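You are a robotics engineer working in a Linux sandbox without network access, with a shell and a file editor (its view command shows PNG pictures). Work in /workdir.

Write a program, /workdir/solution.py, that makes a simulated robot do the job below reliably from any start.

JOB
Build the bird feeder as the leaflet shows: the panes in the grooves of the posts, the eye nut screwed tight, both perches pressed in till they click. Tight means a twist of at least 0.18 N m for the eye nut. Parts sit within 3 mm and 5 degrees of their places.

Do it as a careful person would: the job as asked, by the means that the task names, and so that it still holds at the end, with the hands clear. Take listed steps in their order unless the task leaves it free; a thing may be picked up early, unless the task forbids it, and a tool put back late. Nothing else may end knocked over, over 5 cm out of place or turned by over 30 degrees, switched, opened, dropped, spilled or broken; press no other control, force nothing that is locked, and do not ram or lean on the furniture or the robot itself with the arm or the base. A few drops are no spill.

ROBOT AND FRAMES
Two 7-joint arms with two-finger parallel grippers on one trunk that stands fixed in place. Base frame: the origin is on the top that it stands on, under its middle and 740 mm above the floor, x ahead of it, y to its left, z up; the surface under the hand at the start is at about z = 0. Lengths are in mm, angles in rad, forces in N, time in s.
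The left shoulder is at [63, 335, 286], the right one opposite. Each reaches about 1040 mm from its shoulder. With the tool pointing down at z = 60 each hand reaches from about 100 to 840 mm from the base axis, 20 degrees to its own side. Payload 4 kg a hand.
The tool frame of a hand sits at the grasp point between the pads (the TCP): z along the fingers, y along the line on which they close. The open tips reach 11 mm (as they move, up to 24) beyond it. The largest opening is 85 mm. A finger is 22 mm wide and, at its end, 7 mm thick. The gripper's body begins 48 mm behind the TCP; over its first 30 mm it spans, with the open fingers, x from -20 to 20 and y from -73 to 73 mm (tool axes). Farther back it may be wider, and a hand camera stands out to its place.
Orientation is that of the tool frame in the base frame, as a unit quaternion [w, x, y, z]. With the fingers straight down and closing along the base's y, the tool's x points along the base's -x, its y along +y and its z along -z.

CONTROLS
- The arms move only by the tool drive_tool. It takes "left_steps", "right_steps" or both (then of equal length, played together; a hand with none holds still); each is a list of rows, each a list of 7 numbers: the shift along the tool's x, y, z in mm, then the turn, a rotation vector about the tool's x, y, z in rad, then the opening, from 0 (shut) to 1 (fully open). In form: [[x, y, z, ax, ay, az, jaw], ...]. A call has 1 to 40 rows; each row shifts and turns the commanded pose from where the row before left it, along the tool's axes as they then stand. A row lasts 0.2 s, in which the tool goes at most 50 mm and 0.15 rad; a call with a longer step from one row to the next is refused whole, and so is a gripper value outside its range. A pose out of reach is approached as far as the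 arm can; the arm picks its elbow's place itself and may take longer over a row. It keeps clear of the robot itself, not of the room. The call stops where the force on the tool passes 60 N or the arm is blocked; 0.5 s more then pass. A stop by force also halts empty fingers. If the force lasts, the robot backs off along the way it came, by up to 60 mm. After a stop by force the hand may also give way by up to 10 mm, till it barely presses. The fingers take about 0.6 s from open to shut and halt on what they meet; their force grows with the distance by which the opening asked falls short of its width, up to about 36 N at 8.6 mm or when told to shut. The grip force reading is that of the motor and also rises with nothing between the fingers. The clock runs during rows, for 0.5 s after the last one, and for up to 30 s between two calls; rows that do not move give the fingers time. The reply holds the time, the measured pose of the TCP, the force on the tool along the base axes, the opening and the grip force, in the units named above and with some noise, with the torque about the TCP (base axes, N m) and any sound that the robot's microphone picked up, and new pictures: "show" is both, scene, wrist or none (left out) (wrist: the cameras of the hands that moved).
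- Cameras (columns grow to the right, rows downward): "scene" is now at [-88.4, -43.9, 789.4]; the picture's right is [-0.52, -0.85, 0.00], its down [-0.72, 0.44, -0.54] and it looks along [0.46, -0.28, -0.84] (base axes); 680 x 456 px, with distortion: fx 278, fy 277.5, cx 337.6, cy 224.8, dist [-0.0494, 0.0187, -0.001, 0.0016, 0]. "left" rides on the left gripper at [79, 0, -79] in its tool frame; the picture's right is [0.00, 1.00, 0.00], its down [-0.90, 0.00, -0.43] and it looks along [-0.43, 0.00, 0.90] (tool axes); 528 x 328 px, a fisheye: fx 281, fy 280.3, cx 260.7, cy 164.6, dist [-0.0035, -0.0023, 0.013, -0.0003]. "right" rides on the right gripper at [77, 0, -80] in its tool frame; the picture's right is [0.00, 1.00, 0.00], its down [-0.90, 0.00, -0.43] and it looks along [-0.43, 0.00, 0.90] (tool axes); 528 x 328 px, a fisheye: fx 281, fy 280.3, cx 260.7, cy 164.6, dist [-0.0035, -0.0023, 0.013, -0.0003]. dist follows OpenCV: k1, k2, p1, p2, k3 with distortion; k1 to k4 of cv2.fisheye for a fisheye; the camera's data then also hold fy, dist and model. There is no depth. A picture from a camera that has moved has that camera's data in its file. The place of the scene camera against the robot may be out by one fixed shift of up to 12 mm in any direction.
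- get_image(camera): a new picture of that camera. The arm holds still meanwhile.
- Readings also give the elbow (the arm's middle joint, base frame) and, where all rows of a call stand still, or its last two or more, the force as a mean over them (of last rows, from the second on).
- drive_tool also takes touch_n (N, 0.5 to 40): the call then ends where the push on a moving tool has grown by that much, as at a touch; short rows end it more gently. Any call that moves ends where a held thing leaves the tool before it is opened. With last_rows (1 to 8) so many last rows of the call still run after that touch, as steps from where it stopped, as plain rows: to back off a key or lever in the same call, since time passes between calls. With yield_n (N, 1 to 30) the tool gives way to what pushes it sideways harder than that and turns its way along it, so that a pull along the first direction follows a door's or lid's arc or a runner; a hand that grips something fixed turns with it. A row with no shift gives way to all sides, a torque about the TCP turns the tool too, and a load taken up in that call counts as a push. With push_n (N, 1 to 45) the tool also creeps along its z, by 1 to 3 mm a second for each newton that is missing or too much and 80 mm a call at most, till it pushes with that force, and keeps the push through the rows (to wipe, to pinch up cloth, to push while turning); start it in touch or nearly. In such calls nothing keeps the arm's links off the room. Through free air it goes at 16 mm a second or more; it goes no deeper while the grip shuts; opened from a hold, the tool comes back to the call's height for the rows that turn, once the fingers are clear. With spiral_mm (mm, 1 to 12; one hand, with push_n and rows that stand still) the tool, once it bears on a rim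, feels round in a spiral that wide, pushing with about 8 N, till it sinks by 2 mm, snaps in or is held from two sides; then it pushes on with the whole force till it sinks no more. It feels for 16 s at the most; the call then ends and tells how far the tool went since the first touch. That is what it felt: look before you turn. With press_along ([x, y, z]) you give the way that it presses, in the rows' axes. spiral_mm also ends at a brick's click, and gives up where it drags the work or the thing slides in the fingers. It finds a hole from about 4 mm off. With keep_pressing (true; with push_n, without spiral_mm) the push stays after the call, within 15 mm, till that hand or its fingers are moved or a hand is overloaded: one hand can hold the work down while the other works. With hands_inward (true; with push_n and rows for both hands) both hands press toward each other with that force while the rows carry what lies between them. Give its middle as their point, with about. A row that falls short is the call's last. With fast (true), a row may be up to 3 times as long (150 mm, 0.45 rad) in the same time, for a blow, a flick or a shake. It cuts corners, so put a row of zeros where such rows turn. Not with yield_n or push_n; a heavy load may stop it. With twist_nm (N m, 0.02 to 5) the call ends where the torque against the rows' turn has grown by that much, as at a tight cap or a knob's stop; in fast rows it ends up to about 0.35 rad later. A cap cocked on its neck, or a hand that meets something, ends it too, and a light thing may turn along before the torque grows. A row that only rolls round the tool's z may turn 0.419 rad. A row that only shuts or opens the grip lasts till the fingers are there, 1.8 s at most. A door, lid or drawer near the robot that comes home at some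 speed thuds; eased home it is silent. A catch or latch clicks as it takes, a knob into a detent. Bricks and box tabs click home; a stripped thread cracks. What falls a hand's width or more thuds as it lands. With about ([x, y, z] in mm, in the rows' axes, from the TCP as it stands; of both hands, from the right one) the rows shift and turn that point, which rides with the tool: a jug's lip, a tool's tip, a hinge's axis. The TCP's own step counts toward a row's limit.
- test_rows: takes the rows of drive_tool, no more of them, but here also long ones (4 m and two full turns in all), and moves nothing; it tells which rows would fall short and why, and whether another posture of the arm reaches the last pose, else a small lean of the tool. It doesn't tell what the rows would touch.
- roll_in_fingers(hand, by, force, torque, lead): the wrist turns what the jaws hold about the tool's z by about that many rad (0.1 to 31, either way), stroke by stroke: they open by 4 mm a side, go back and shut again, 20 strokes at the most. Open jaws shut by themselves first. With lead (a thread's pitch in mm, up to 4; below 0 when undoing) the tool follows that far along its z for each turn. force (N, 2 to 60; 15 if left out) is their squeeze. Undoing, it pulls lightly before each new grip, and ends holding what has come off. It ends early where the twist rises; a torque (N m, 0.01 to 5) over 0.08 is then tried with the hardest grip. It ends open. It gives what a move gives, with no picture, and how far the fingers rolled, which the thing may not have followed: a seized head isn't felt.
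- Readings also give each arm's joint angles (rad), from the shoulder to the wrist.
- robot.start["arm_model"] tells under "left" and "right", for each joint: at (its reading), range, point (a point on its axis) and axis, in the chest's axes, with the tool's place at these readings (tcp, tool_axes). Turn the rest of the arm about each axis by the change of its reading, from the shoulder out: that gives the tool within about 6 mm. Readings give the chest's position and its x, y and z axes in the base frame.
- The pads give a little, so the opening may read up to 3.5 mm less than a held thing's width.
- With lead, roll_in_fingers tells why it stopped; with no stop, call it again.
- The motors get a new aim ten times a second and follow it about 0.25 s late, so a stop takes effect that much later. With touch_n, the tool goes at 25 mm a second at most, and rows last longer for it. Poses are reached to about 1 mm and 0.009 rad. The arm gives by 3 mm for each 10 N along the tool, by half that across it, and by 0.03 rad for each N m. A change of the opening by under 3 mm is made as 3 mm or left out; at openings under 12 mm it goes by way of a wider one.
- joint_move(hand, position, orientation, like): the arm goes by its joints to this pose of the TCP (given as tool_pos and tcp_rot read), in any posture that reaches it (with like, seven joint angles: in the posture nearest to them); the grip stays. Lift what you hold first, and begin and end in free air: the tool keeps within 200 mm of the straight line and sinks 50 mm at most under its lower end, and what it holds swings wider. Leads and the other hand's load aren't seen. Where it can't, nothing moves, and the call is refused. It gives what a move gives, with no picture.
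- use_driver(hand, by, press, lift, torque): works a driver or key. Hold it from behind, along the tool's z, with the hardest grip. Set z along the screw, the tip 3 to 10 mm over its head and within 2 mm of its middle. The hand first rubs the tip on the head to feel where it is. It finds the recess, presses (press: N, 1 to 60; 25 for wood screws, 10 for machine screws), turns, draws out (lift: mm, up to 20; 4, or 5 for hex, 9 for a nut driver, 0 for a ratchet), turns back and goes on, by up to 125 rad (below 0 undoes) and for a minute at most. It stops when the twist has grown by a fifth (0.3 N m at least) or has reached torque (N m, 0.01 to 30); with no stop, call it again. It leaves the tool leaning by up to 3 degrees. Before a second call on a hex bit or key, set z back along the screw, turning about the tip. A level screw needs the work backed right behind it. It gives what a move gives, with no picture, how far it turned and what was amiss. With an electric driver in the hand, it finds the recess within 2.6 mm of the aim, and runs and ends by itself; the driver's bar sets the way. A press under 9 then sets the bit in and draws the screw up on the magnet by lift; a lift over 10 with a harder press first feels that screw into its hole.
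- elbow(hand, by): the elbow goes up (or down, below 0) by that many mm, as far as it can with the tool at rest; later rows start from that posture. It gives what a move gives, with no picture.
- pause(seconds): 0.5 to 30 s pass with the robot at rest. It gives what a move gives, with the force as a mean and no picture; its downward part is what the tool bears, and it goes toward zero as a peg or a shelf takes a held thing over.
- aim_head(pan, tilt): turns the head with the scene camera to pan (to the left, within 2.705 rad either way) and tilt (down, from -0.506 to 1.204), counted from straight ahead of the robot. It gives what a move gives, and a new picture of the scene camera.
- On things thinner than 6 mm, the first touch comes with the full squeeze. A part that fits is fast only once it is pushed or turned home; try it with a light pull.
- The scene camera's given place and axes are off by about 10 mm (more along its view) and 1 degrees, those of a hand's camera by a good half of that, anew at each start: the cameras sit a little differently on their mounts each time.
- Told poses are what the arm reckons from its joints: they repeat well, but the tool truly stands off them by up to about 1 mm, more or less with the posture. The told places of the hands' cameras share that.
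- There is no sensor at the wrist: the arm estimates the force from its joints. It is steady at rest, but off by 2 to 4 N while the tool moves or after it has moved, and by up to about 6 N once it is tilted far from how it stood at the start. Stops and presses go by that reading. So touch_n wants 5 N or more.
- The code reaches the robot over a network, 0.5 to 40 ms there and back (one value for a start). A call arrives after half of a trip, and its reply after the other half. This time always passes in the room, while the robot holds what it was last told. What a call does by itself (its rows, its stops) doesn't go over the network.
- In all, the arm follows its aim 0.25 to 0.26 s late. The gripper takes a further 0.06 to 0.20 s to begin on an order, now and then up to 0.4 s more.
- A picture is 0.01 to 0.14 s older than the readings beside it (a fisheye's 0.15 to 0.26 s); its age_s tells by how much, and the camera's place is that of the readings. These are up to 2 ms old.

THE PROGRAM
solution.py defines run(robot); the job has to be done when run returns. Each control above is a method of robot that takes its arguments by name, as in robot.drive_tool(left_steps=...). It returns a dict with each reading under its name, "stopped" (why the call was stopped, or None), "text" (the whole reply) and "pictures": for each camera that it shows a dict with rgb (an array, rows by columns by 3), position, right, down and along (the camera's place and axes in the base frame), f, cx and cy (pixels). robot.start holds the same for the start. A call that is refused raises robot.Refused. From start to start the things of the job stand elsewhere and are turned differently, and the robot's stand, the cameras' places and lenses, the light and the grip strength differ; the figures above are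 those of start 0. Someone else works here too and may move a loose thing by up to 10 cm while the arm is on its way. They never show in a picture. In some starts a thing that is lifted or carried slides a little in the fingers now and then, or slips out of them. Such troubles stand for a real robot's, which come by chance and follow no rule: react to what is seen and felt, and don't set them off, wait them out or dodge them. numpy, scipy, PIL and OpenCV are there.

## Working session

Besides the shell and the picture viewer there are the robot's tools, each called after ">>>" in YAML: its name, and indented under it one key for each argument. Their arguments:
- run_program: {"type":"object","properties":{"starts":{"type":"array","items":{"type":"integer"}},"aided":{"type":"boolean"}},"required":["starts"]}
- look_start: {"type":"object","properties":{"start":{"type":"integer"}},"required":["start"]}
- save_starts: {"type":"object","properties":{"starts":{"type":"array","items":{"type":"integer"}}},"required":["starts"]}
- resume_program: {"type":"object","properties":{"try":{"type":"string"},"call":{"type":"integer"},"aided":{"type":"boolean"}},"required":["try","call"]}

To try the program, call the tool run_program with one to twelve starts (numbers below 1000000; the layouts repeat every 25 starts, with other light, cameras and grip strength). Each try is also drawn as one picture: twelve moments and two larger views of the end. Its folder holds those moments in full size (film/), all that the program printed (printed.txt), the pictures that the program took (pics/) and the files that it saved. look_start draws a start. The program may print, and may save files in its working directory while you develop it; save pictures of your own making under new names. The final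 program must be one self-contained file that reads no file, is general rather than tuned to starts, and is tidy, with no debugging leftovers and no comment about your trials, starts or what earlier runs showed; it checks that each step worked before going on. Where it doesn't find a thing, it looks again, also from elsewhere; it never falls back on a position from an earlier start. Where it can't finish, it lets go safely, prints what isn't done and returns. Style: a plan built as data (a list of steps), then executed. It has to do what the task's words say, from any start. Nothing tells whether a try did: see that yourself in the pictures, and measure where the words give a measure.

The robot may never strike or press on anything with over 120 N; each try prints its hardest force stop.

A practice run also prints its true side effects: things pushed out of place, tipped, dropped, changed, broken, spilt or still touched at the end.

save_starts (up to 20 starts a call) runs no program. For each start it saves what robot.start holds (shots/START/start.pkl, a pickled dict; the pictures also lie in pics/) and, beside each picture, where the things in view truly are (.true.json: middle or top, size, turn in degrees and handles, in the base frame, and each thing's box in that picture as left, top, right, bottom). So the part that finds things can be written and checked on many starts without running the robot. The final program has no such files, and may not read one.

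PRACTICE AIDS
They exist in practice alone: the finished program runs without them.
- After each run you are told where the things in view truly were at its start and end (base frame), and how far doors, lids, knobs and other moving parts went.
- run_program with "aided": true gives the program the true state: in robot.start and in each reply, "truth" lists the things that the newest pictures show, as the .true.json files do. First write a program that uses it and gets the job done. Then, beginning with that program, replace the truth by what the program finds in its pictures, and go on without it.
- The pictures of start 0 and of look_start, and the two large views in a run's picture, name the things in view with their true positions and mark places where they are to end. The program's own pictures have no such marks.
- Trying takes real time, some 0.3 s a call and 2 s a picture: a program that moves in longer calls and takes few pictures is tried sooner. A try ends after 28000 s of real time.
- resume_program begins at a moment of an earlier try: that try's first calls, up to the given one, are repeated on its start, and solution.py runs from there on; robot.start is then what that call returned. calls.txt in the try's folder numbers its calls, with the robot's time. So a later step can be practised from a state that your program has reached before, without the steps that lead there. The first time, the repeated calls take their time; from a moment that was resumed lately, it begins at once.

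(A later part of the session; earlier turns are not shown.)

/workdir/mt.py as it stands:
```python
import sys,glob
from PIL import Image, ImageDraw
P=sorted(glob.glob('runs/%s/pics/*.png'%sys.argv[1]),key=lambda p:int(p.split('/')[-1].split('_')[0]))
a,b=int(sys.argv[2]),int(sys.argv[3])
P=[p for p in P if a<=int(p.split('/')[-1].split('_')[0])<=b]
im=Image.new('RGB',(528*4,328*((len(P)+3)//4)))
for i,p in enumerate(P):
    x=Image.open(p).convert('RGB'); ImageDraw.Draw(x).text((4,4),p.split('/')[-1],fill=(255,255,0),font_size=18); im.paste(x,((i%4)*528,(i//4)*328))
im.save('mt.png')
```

View /workdir/m_end2.png

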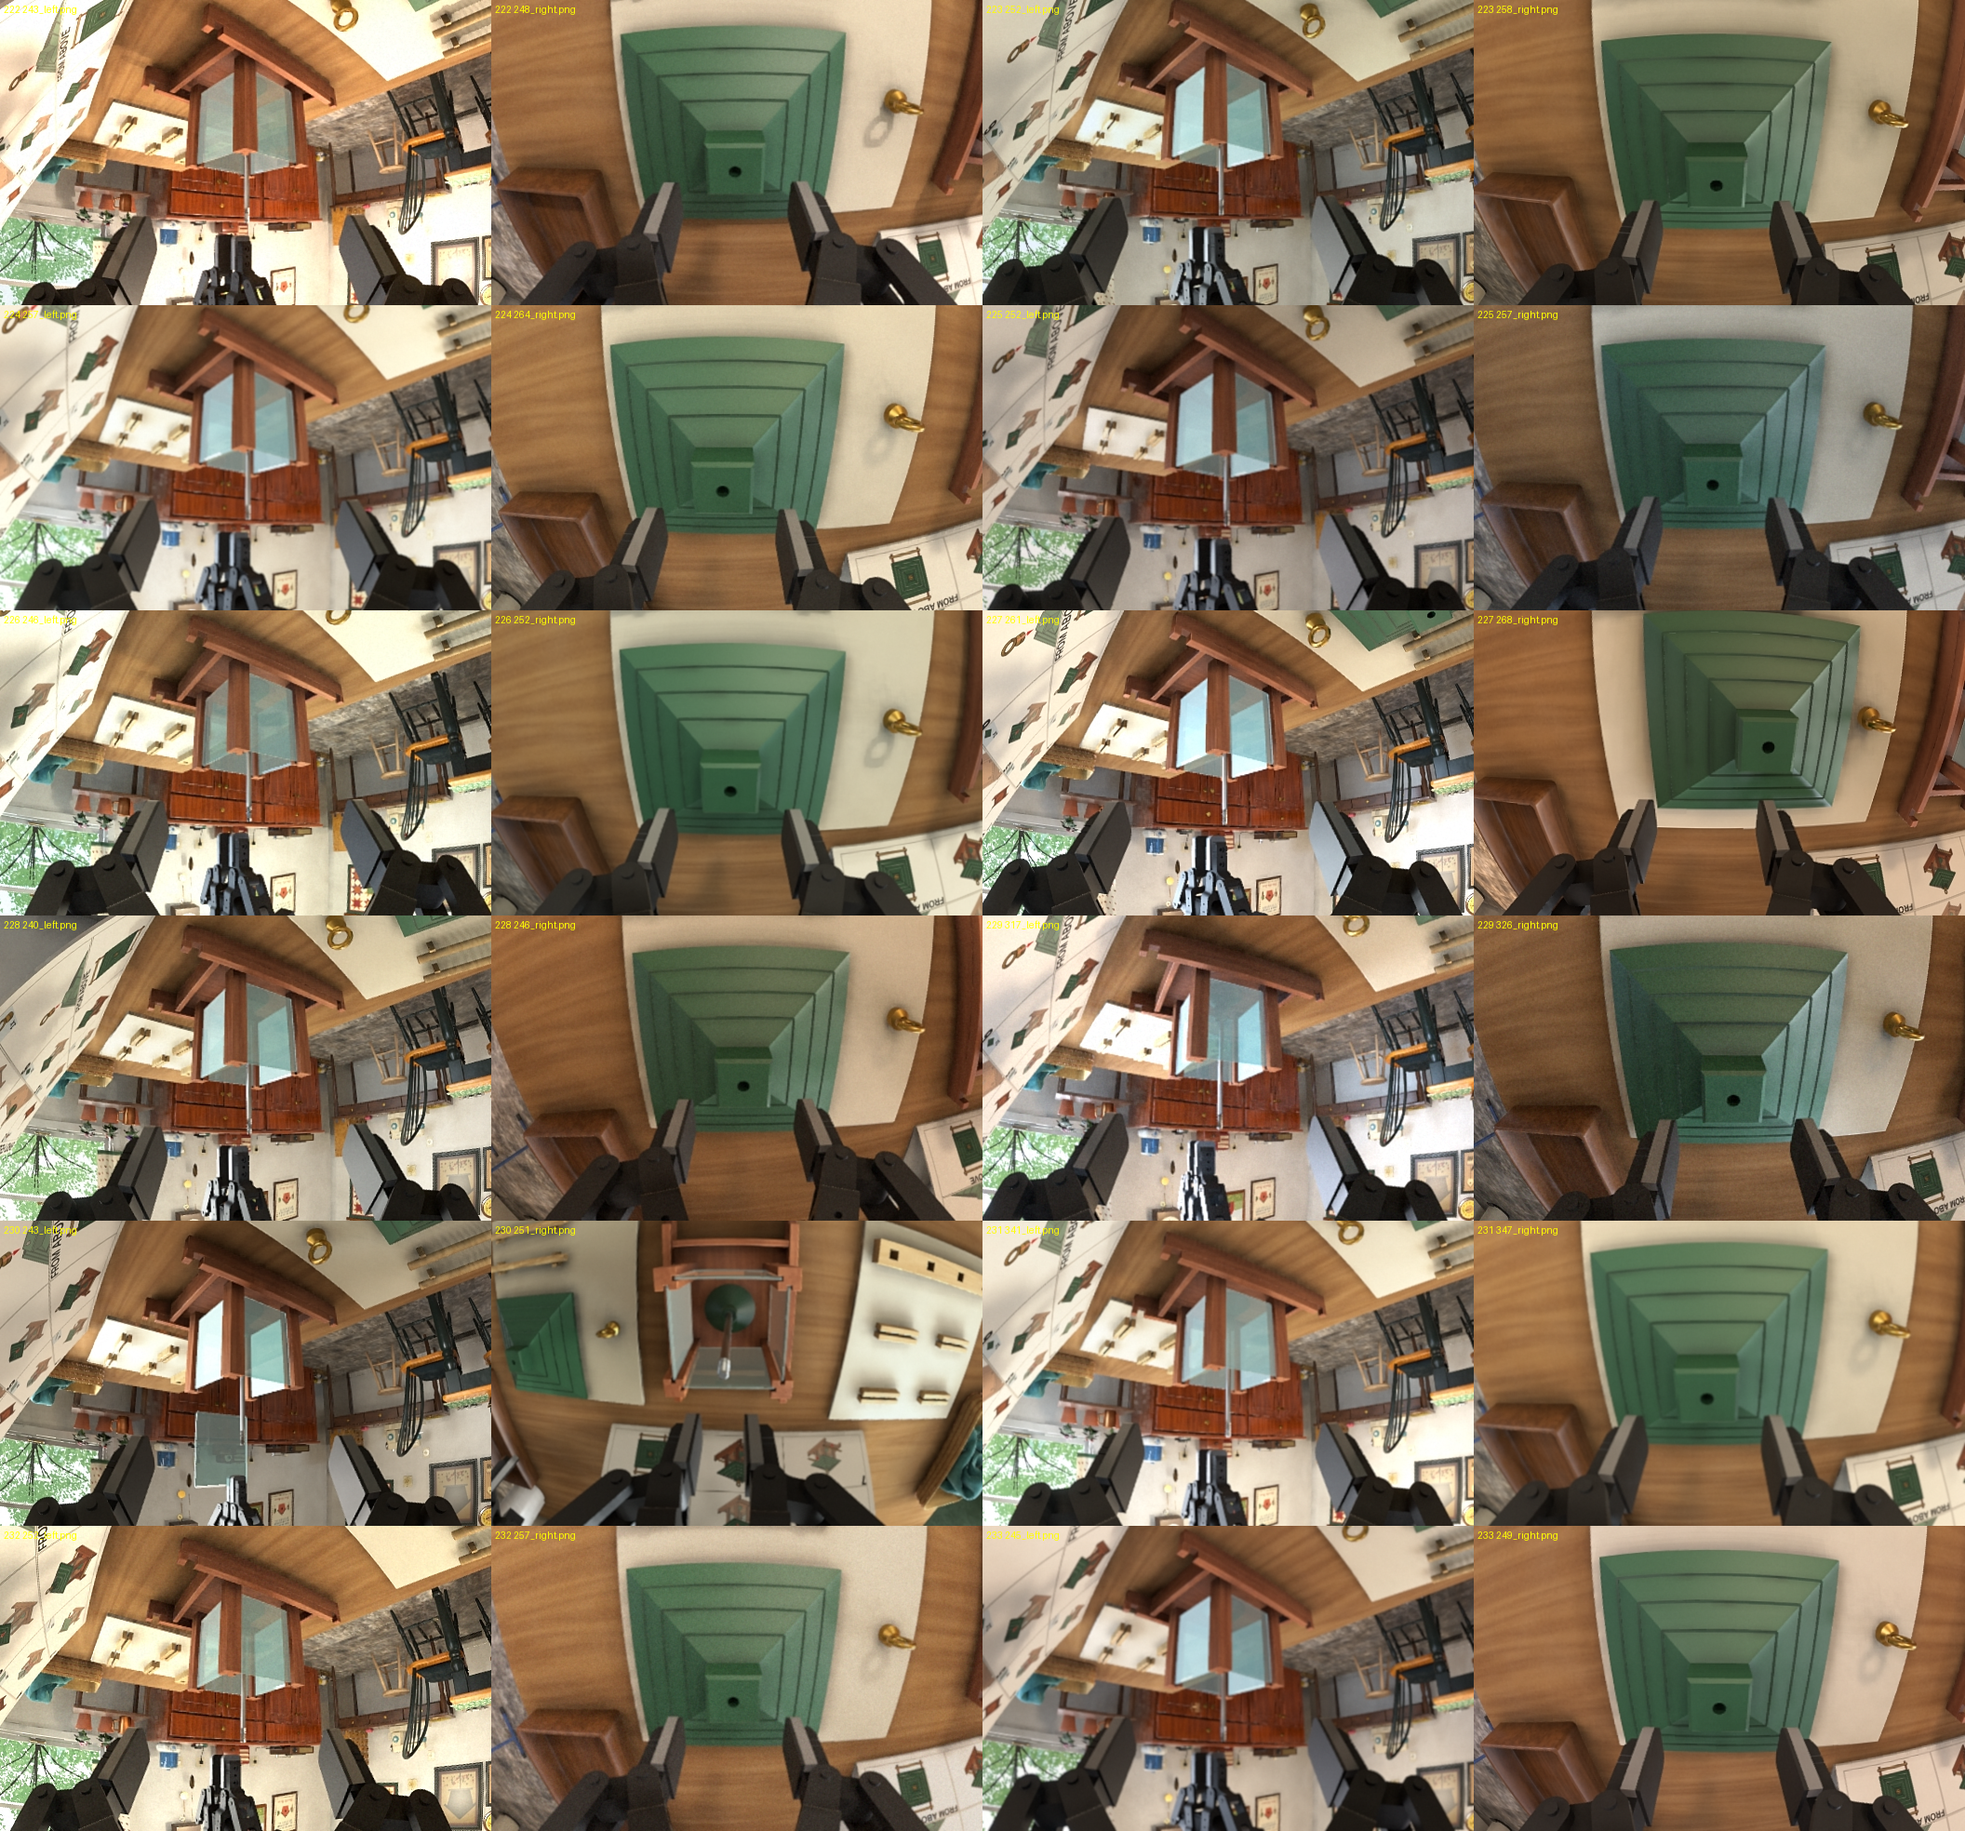

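```bash
cd /workdir && python mt.py 062_start231 362 460; sed -n 360,470p runs/062_start231/calls.txt | cut -c1-220
```

```text
360 727.4 s drive_tool
361 728.5 s drive_tool
362 729.3 s drive_tool
363 730.8 s drive_tool
364 732.4 s drive_tool
365 733.5 s drive_tool
366 735.0 s drive_tool
367 739.3 s drive_tool
368 740.0 s drive_tool
369 741.5 s drive_tool
370 742.3 s drive_tool
371 743.8 s drive_tool
372 745.1 s drive_tool
373 746.1 s drive_tool
374 747.2 s drive_tool
375 747.9 s drive_tool
376 749.5 s drive_tool
377 750.8 s drive_tool
378 751.8 s drive_tool
379 752.9 s drive_tool
380 753.6 s drive_tool
381 755.1 s drive_tool
382 755.8 s drive_tool
383 757.3 s drive_tool
384 758.6 s drive_tool
385 759.5 s drive_tool
386 760.6 s drive_tool
387 761.3 s drive_tool
388 762.9 s drive_tool
389 764.2 s drive_tool
390 765.2 s drive_tool
391 766.3 s drive_tool
392 767.0 s drive_tool
393 768.6 s drive_tool
394 769.8 s drive_tool
395 770.7 s drive_tool
396 775.0 s drive_tool
397 776.0 s drive_tool
398 776.7 s drive_tool
399 778.2 s drive_tool
400 778.9 s drive_tool
401 780.4 s drive_tool
402 781.9 s drive_tool
403 783.0 s drive_tool
404 784.3 s drive_tool
405 785.4 s drive_tool
406 786.2 s drive_tool
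407 787.7 s drive_tool
408 789.3 s drive_tool
409 790.4 s drive_tool
410 791.9 s drive_tool
411 796.1 s drive_tool
412 796.9 s drive_tool
413 798.4 s drive_tool
414 800.4 s drive_tool
415 802.7 s drive_tool
416 804.2 s drive_tool
417 805.5 s drive_tool
418 806.6 s drive_tool
419 807.3 s drive_tool
420 808.3 s drive_tool
421 809.9 s drive_tool
422 811.2 s drive_tool
423 815.3 s drive_tool
424 816.0 s drive_tool
425 820.2 s drive_tool
426 820.9 s drive_tool
427 823.0 s drive_tool
428 823.7 s drive_tool
429 824.9 s drive_tool
430 832.2 s drive_tool
431 833.2 s drive_tool
432 834.1 s drive_tool
433 839.4 s drive_tool
434 840.4 s drive_tool
435 841.5 s drive_tool
436 849.2 s drive_tool
437 850.6 s drive_tool
438 855.9 s drive_tool
439 856.9 s drive_tool
440 858.0 s drive_tool
441 865.7 s drive_tool
442 867.3 s drive_tool
443 872.6 s drive_tool
444 873.5 s drive_tool
445 874.7 s drive_tool
446 885.8 s drive_tool
447 887.3 s drive_tool
448 892.7 s drive_tool
449 893.6 s drive_tool
450 894.9 s drive_tool
451 900.9 s drive_tool
452 902.5 s drive_tool
453 907.8 s drive_tool
454 908.7 s drive_tool
455 909.8 s drive_tool
456 915.8 s drive_tool
457 917.2 s drive_tool
458 922.5 s drive_tool
459 923.4 s drive_tool
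460 924.6 s drive_tool
461 932.3 s drive_tool
462 933.9 s drive_tool
463 939.2 s drive_tool
464 940.1 s drive_tool
465 941.5 s drive_tool
466 948.0 s drive_tool
467 949.6 s drive_tool
468 954.9 s drive_tool
469 955.9 s drive_tool
470 957.0 s drive_tool
```

View /workdir/mt.png

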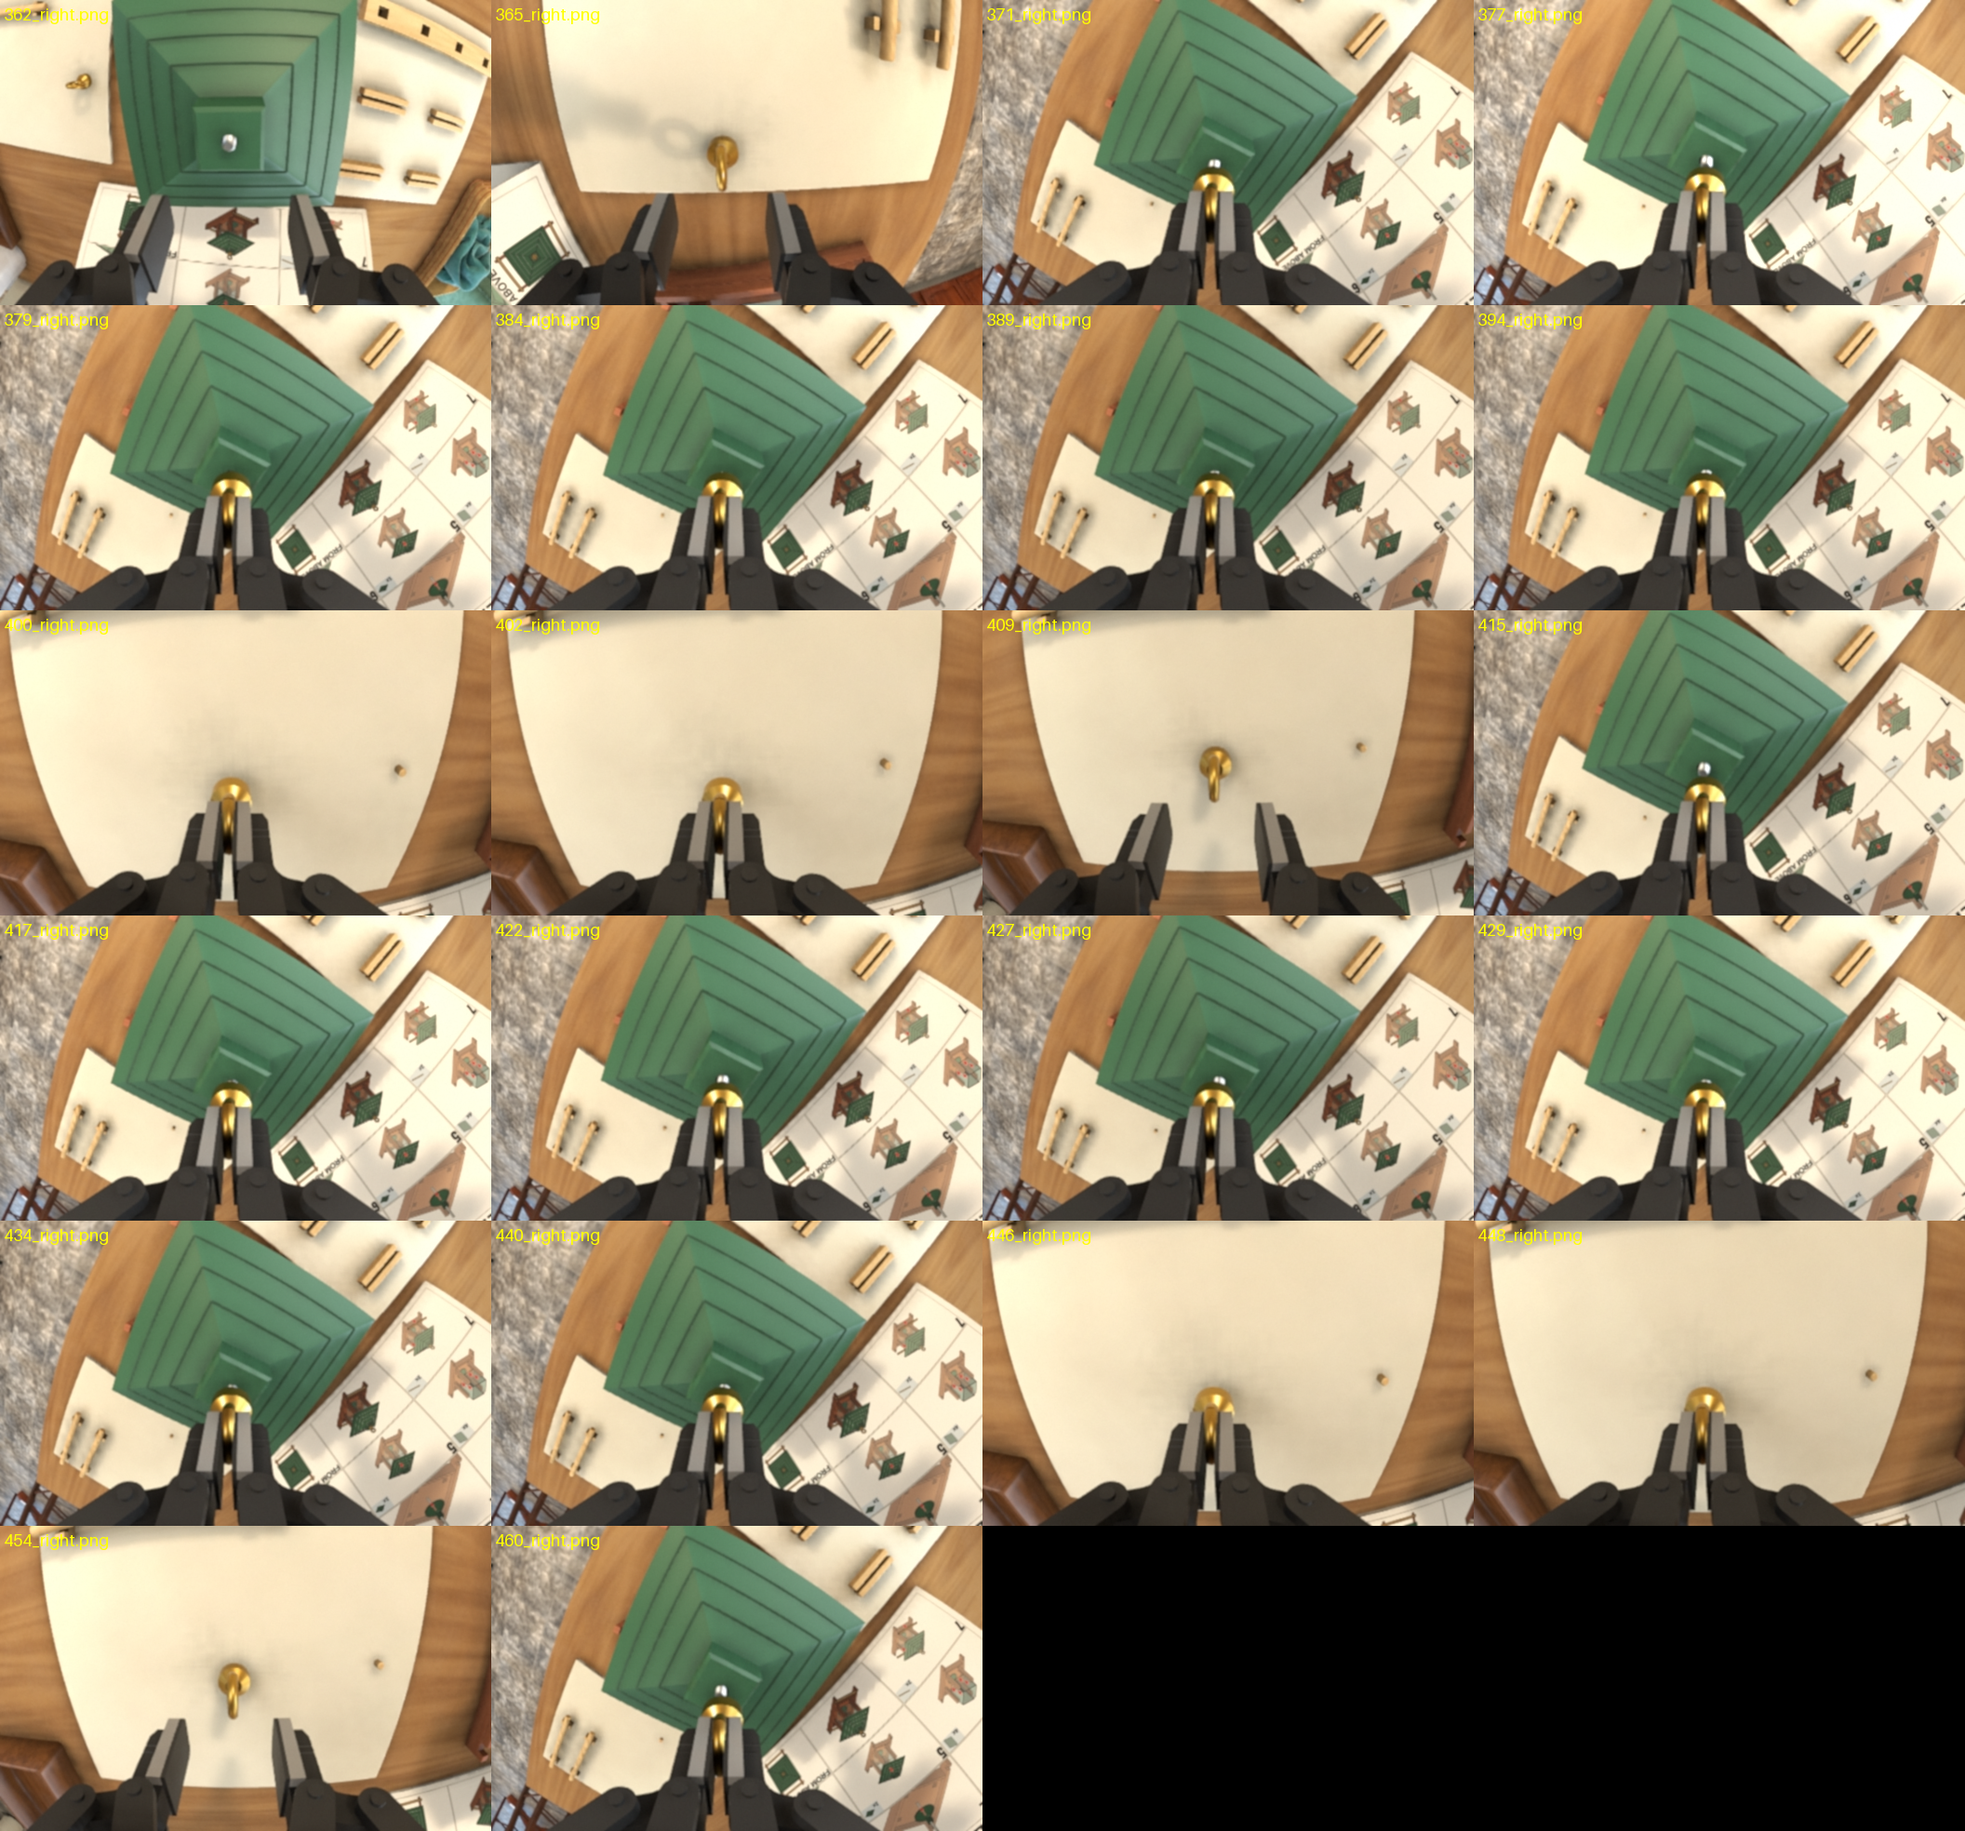

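```bash
cd /workdir && python mt.py 062_start231 461 620; ls runs/062_start231/pics/*.png | tail -60 | xargs -n1 basename | tr '\n' ' '; sed -n '471,$p' runs/062_start231/calls.txt | cut -c1-60 | paste - - - - | head -60; wc -l src/*
```

```text
271_right.png 272_left.png 282_right.png 283_left.png 288_right.png 289_left.png 292_right.png 299_right.png 300_left.png 302_right.png 303_left.png 310_right.png 311_left.png 318_right.png 319_left.png 322_right.png 328_right.png 329_left.png 331_right.png 332_left.png 340_right.png 341_left.png 347_right.png 354_right.png 362_right.png 365_right.png 371_right.png 377_right.png 379_right.png 384_right.png 389_right.png 394_right.png 400_right.png 402_right.png 409_right.png 415_right.png 417_right.png 422_right.png 427_right.png 429_right.png 434_right.png 440_right.png 446_right.png 448_right.png 454_right.png 460_right.png 468_right.png 471_right.png 473_right.png 475_right.png 477_right.png 564_right.png 568_left.png 575_left.png 586_right.png 603_right.png 608_left.png 615_left.png 624_right.png 642_right.png 471 963.0 s drive_tool	472 964.5 s drive_tool	473 969.8 s drive_tool	474 970.8 s drive_tool
475 971.9 s drive_tool	476 981.4 s drive_tool	477 982.8 s drive_tool	478 988.1 s drive_tool
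479 989.0 s drive_tool	480 990.1 s drive_tool	481 996.1 s drive_tool	482 997.7 s drive_tool
483 1003.0 s drive_tool	484 1003.9 s drive_tool	485 1005.1 s drive_tool	486 1011.0 s drive_tool
487 1012.4 s drive_tool	488 1013.3 s drive_tool	489 1014.3 s drive_tool	490 1015.4 s drive_tool
491 1017.0 s drive_tool	492 1018.6 s drive_tool	493 1019.5 s drive_tool	494 1020.4 s drive_tool
495 1021.8 s drive_tool	496 1023.4 s drive_tool	497 1024.9 s drive_tool	498 1030.3 s drive_tool
499 1031.2 s drive_tool	500 1032.3 s drive_tool	501 1034.0 s drive_tool	502 1035.3 s drive_tool
503 1036.2 s drive_tool	504 1037.2 s drive_tool	505 1038.3 s drive_tool	506 1039.9 s drive_tool
507 1041.5 s drive_tool	508 1042.2 s drive_tool	509 1043.5 s drive_tool	510 1044.6 s drive_tool
511 1045.3 s drive_tool	512 1046.7 s drive_tool	513 1049.3 s drive_tool	514 1052.8 s drive_tool
515 1053.5 s drive_tool	516 1055.0 s drive_tool	517 1056.6 s drive_tool	518 1057.7 s drive_tool
519 1059.2 s drive_tool	520 1065.5 s drive_tool	521 1066.3 s drive_tool	522 1067.8 s drive_tool
523 1070.2 s drive_tool	524 1072.2 s drive_tool	525 1073.3 s drive_tool	526 1074.7 s drive_tool
527 1080.1 s drive_tool	528 1081.0 s drive_tool	529 1081.9 s drive_tool	530 1084.6 s drive_tool
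531 1085.5 s drive_tool	532 1086.2 s drive_tool	533 1087.7 s drive_tool	534 1090.5 s drive_tool
535 1096.8 s drive_tool	536 1097.8 s drive_tool	537 1098.7 s drive_tool	538 1101.8 s drive_tool
539 1102.7 s drive_tool	540 1103.8 s drive_tool	541 1104.7 s drive_tool	542 1105.9 s drive_tool
543 1107.4 s drive_tool	544 1108.7 s drive_tool	545 1109.9 s drive_tool	546 1116.0 s drive_tool
547 1118.8 s drive_tool	548 1119.6 s drive_tool	549 1123.1 s drive_tool	550 1125.8 s drive_tool
551 1128.4 s drive_tool	552 1131.0 s drive_tool	553 1131.7 s drive_tool	554 1133.3 s drive_tool
555 1134.8 s drive_tool	556 1135.9 s drive_tool	557 1137.5 s drive_tool	558 1142.1 s drive_tool
559 1144.2 s drive_tool	560 1144.9 s drive_tool	561 1146.5 s drive_tool	562 1148.4 s drive_tool
563 1149.3 s drive_tool	564 1150.7 s drive_tool	565 1155.3 s drive_tool	566 1156.2 s drive_tool
567 1157.2 s drive_tool	568 1160.2 s drive_tool	569 1160.9 s drive_tool	570 1162.5 s drive_tool
571 1165.3 s drive_tool	572 1169.5 s drive_tool	573 1170.8 s elbow	574 1173.5 s drive_tool
575 1176.5 s drive_tool	576 1177.4 s drive_tool	577 1178.5 s drive_tool	578 1179.5 s drive_tool
579 1180.6 s drive_tool	580 1182.2 s drive_tool	581 1183.6 s drive_tool	582 1185.0 s drive_tool
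583 1189.7 s drive_tool	584 1190.6 s drive_tool	585 1194.2 s drive_tool	586 1195.7 s drive_tool
587 1198.7 s drive_tool			
   227 src/10_geometry.py
   195 src/20_parts.py
   143 src/25_kinds.py
   283 src/30_vision.py
   164 src/35_search.py
   184 src/40_arm.py
   253 src/50_bench.py
   318 src/55_looking.py
   560 src/60_handling.py
   193 src/70_steps.py
    47 src/80_plan.py
  2567 total
```

View /workdir/mt.png

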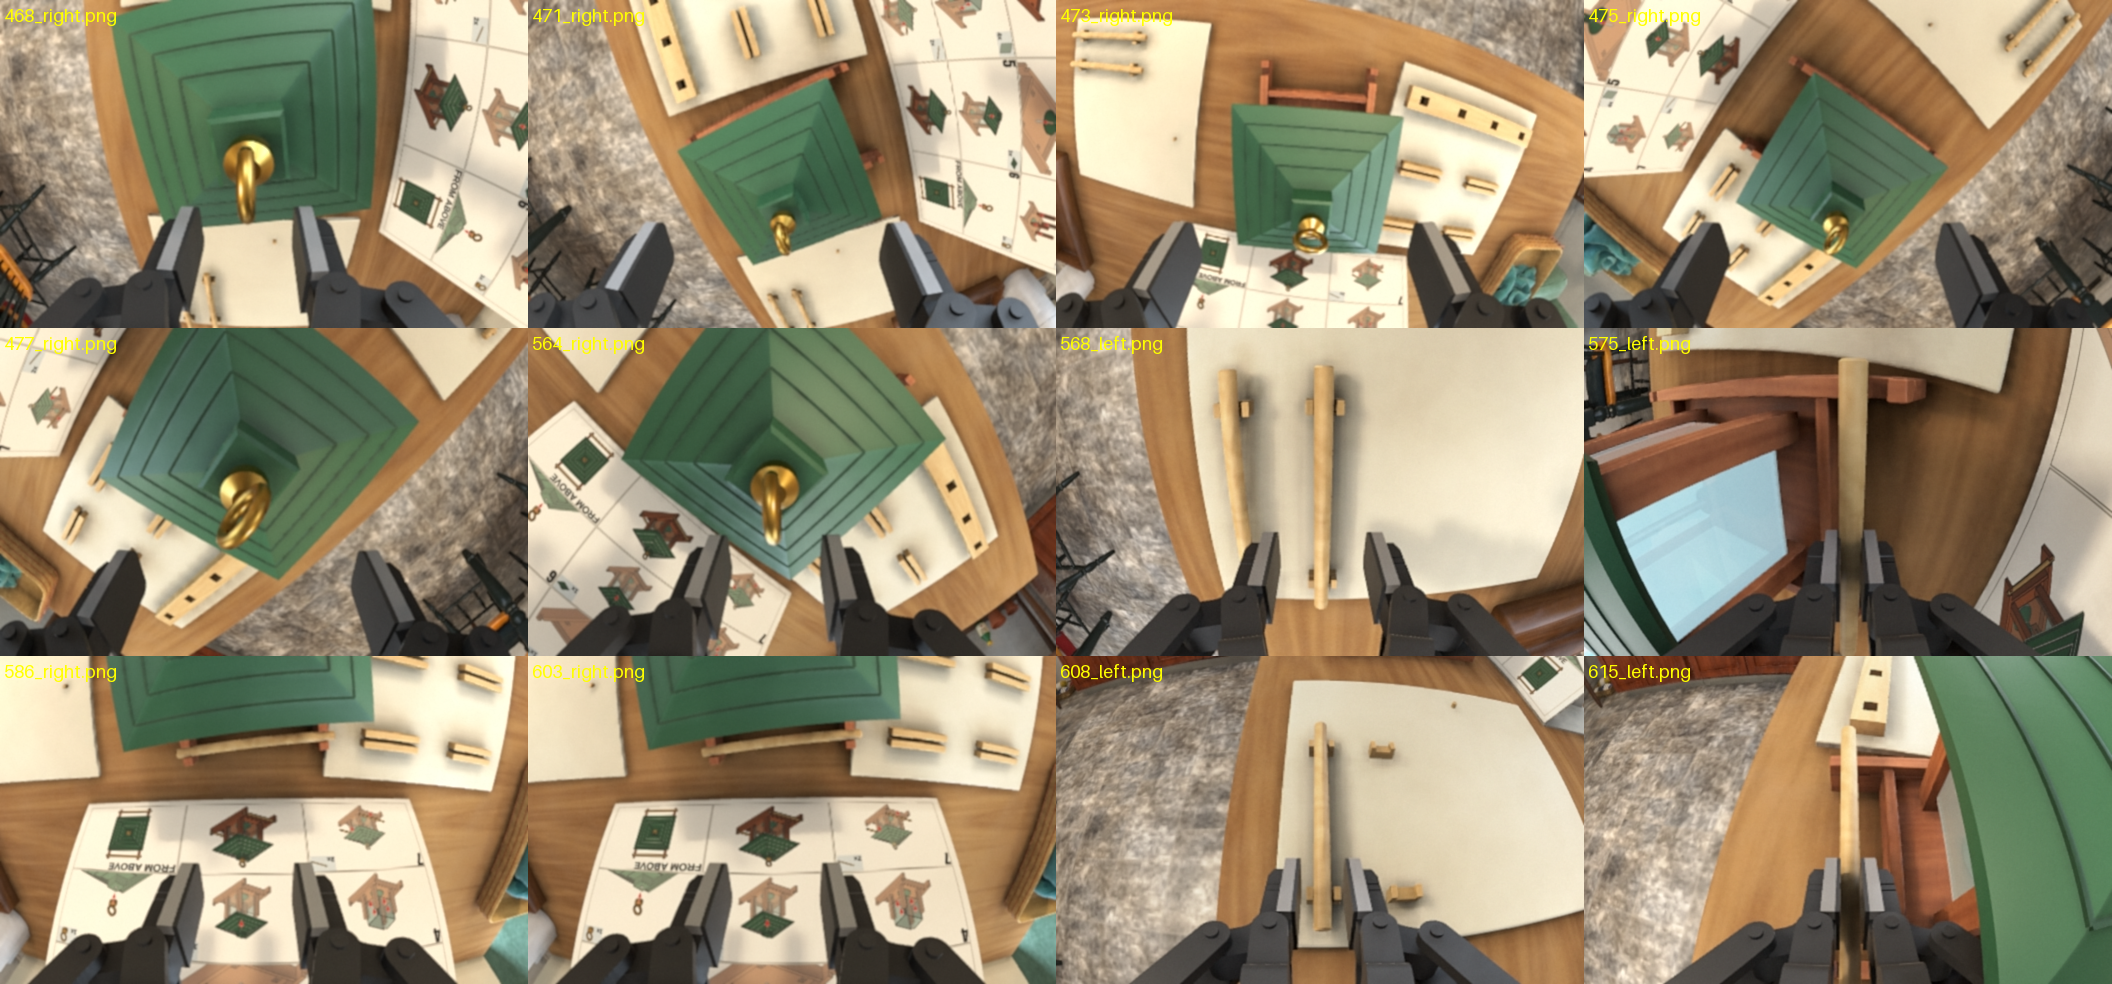

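```bash
cd /workdir; cat build.py
```

```text
import sys,glob,pickle,re
# usage: build.py [last|- [statefile|- [extra.py]]]   |  build.py final
s=''.join(open(f).read() for f in sorted(glob.glob('/workdir/src/[1-8]*.py')))
a=sys.argv[1:]
if a[:1]!=['final']:
    s+=open('/workdir/devtail.py').read().replace('DEVSTATE',open('/workdir/devstate.py').read())
    s+='LAST = %s\n'%(a[0] if a and a[0]!='-' else None)
    st=None
    if len(a)>1 and a[1]!='-':
        st=pickle.load(open(a[1],'rb'))['state']; print('resume at call',st['calls']); st=pickle.dumps(st)
    s+='STATE = %r\n'%st
    for f in a[2:]: s+=open(f).read()
else:
    s=re.sub(r'(?m)^ *note\(.*\)\n','',s)
    assert 'note(' not in s
compile(s,'solution.py','exec')
open('/workdir/solution.py','w').write(s)
```

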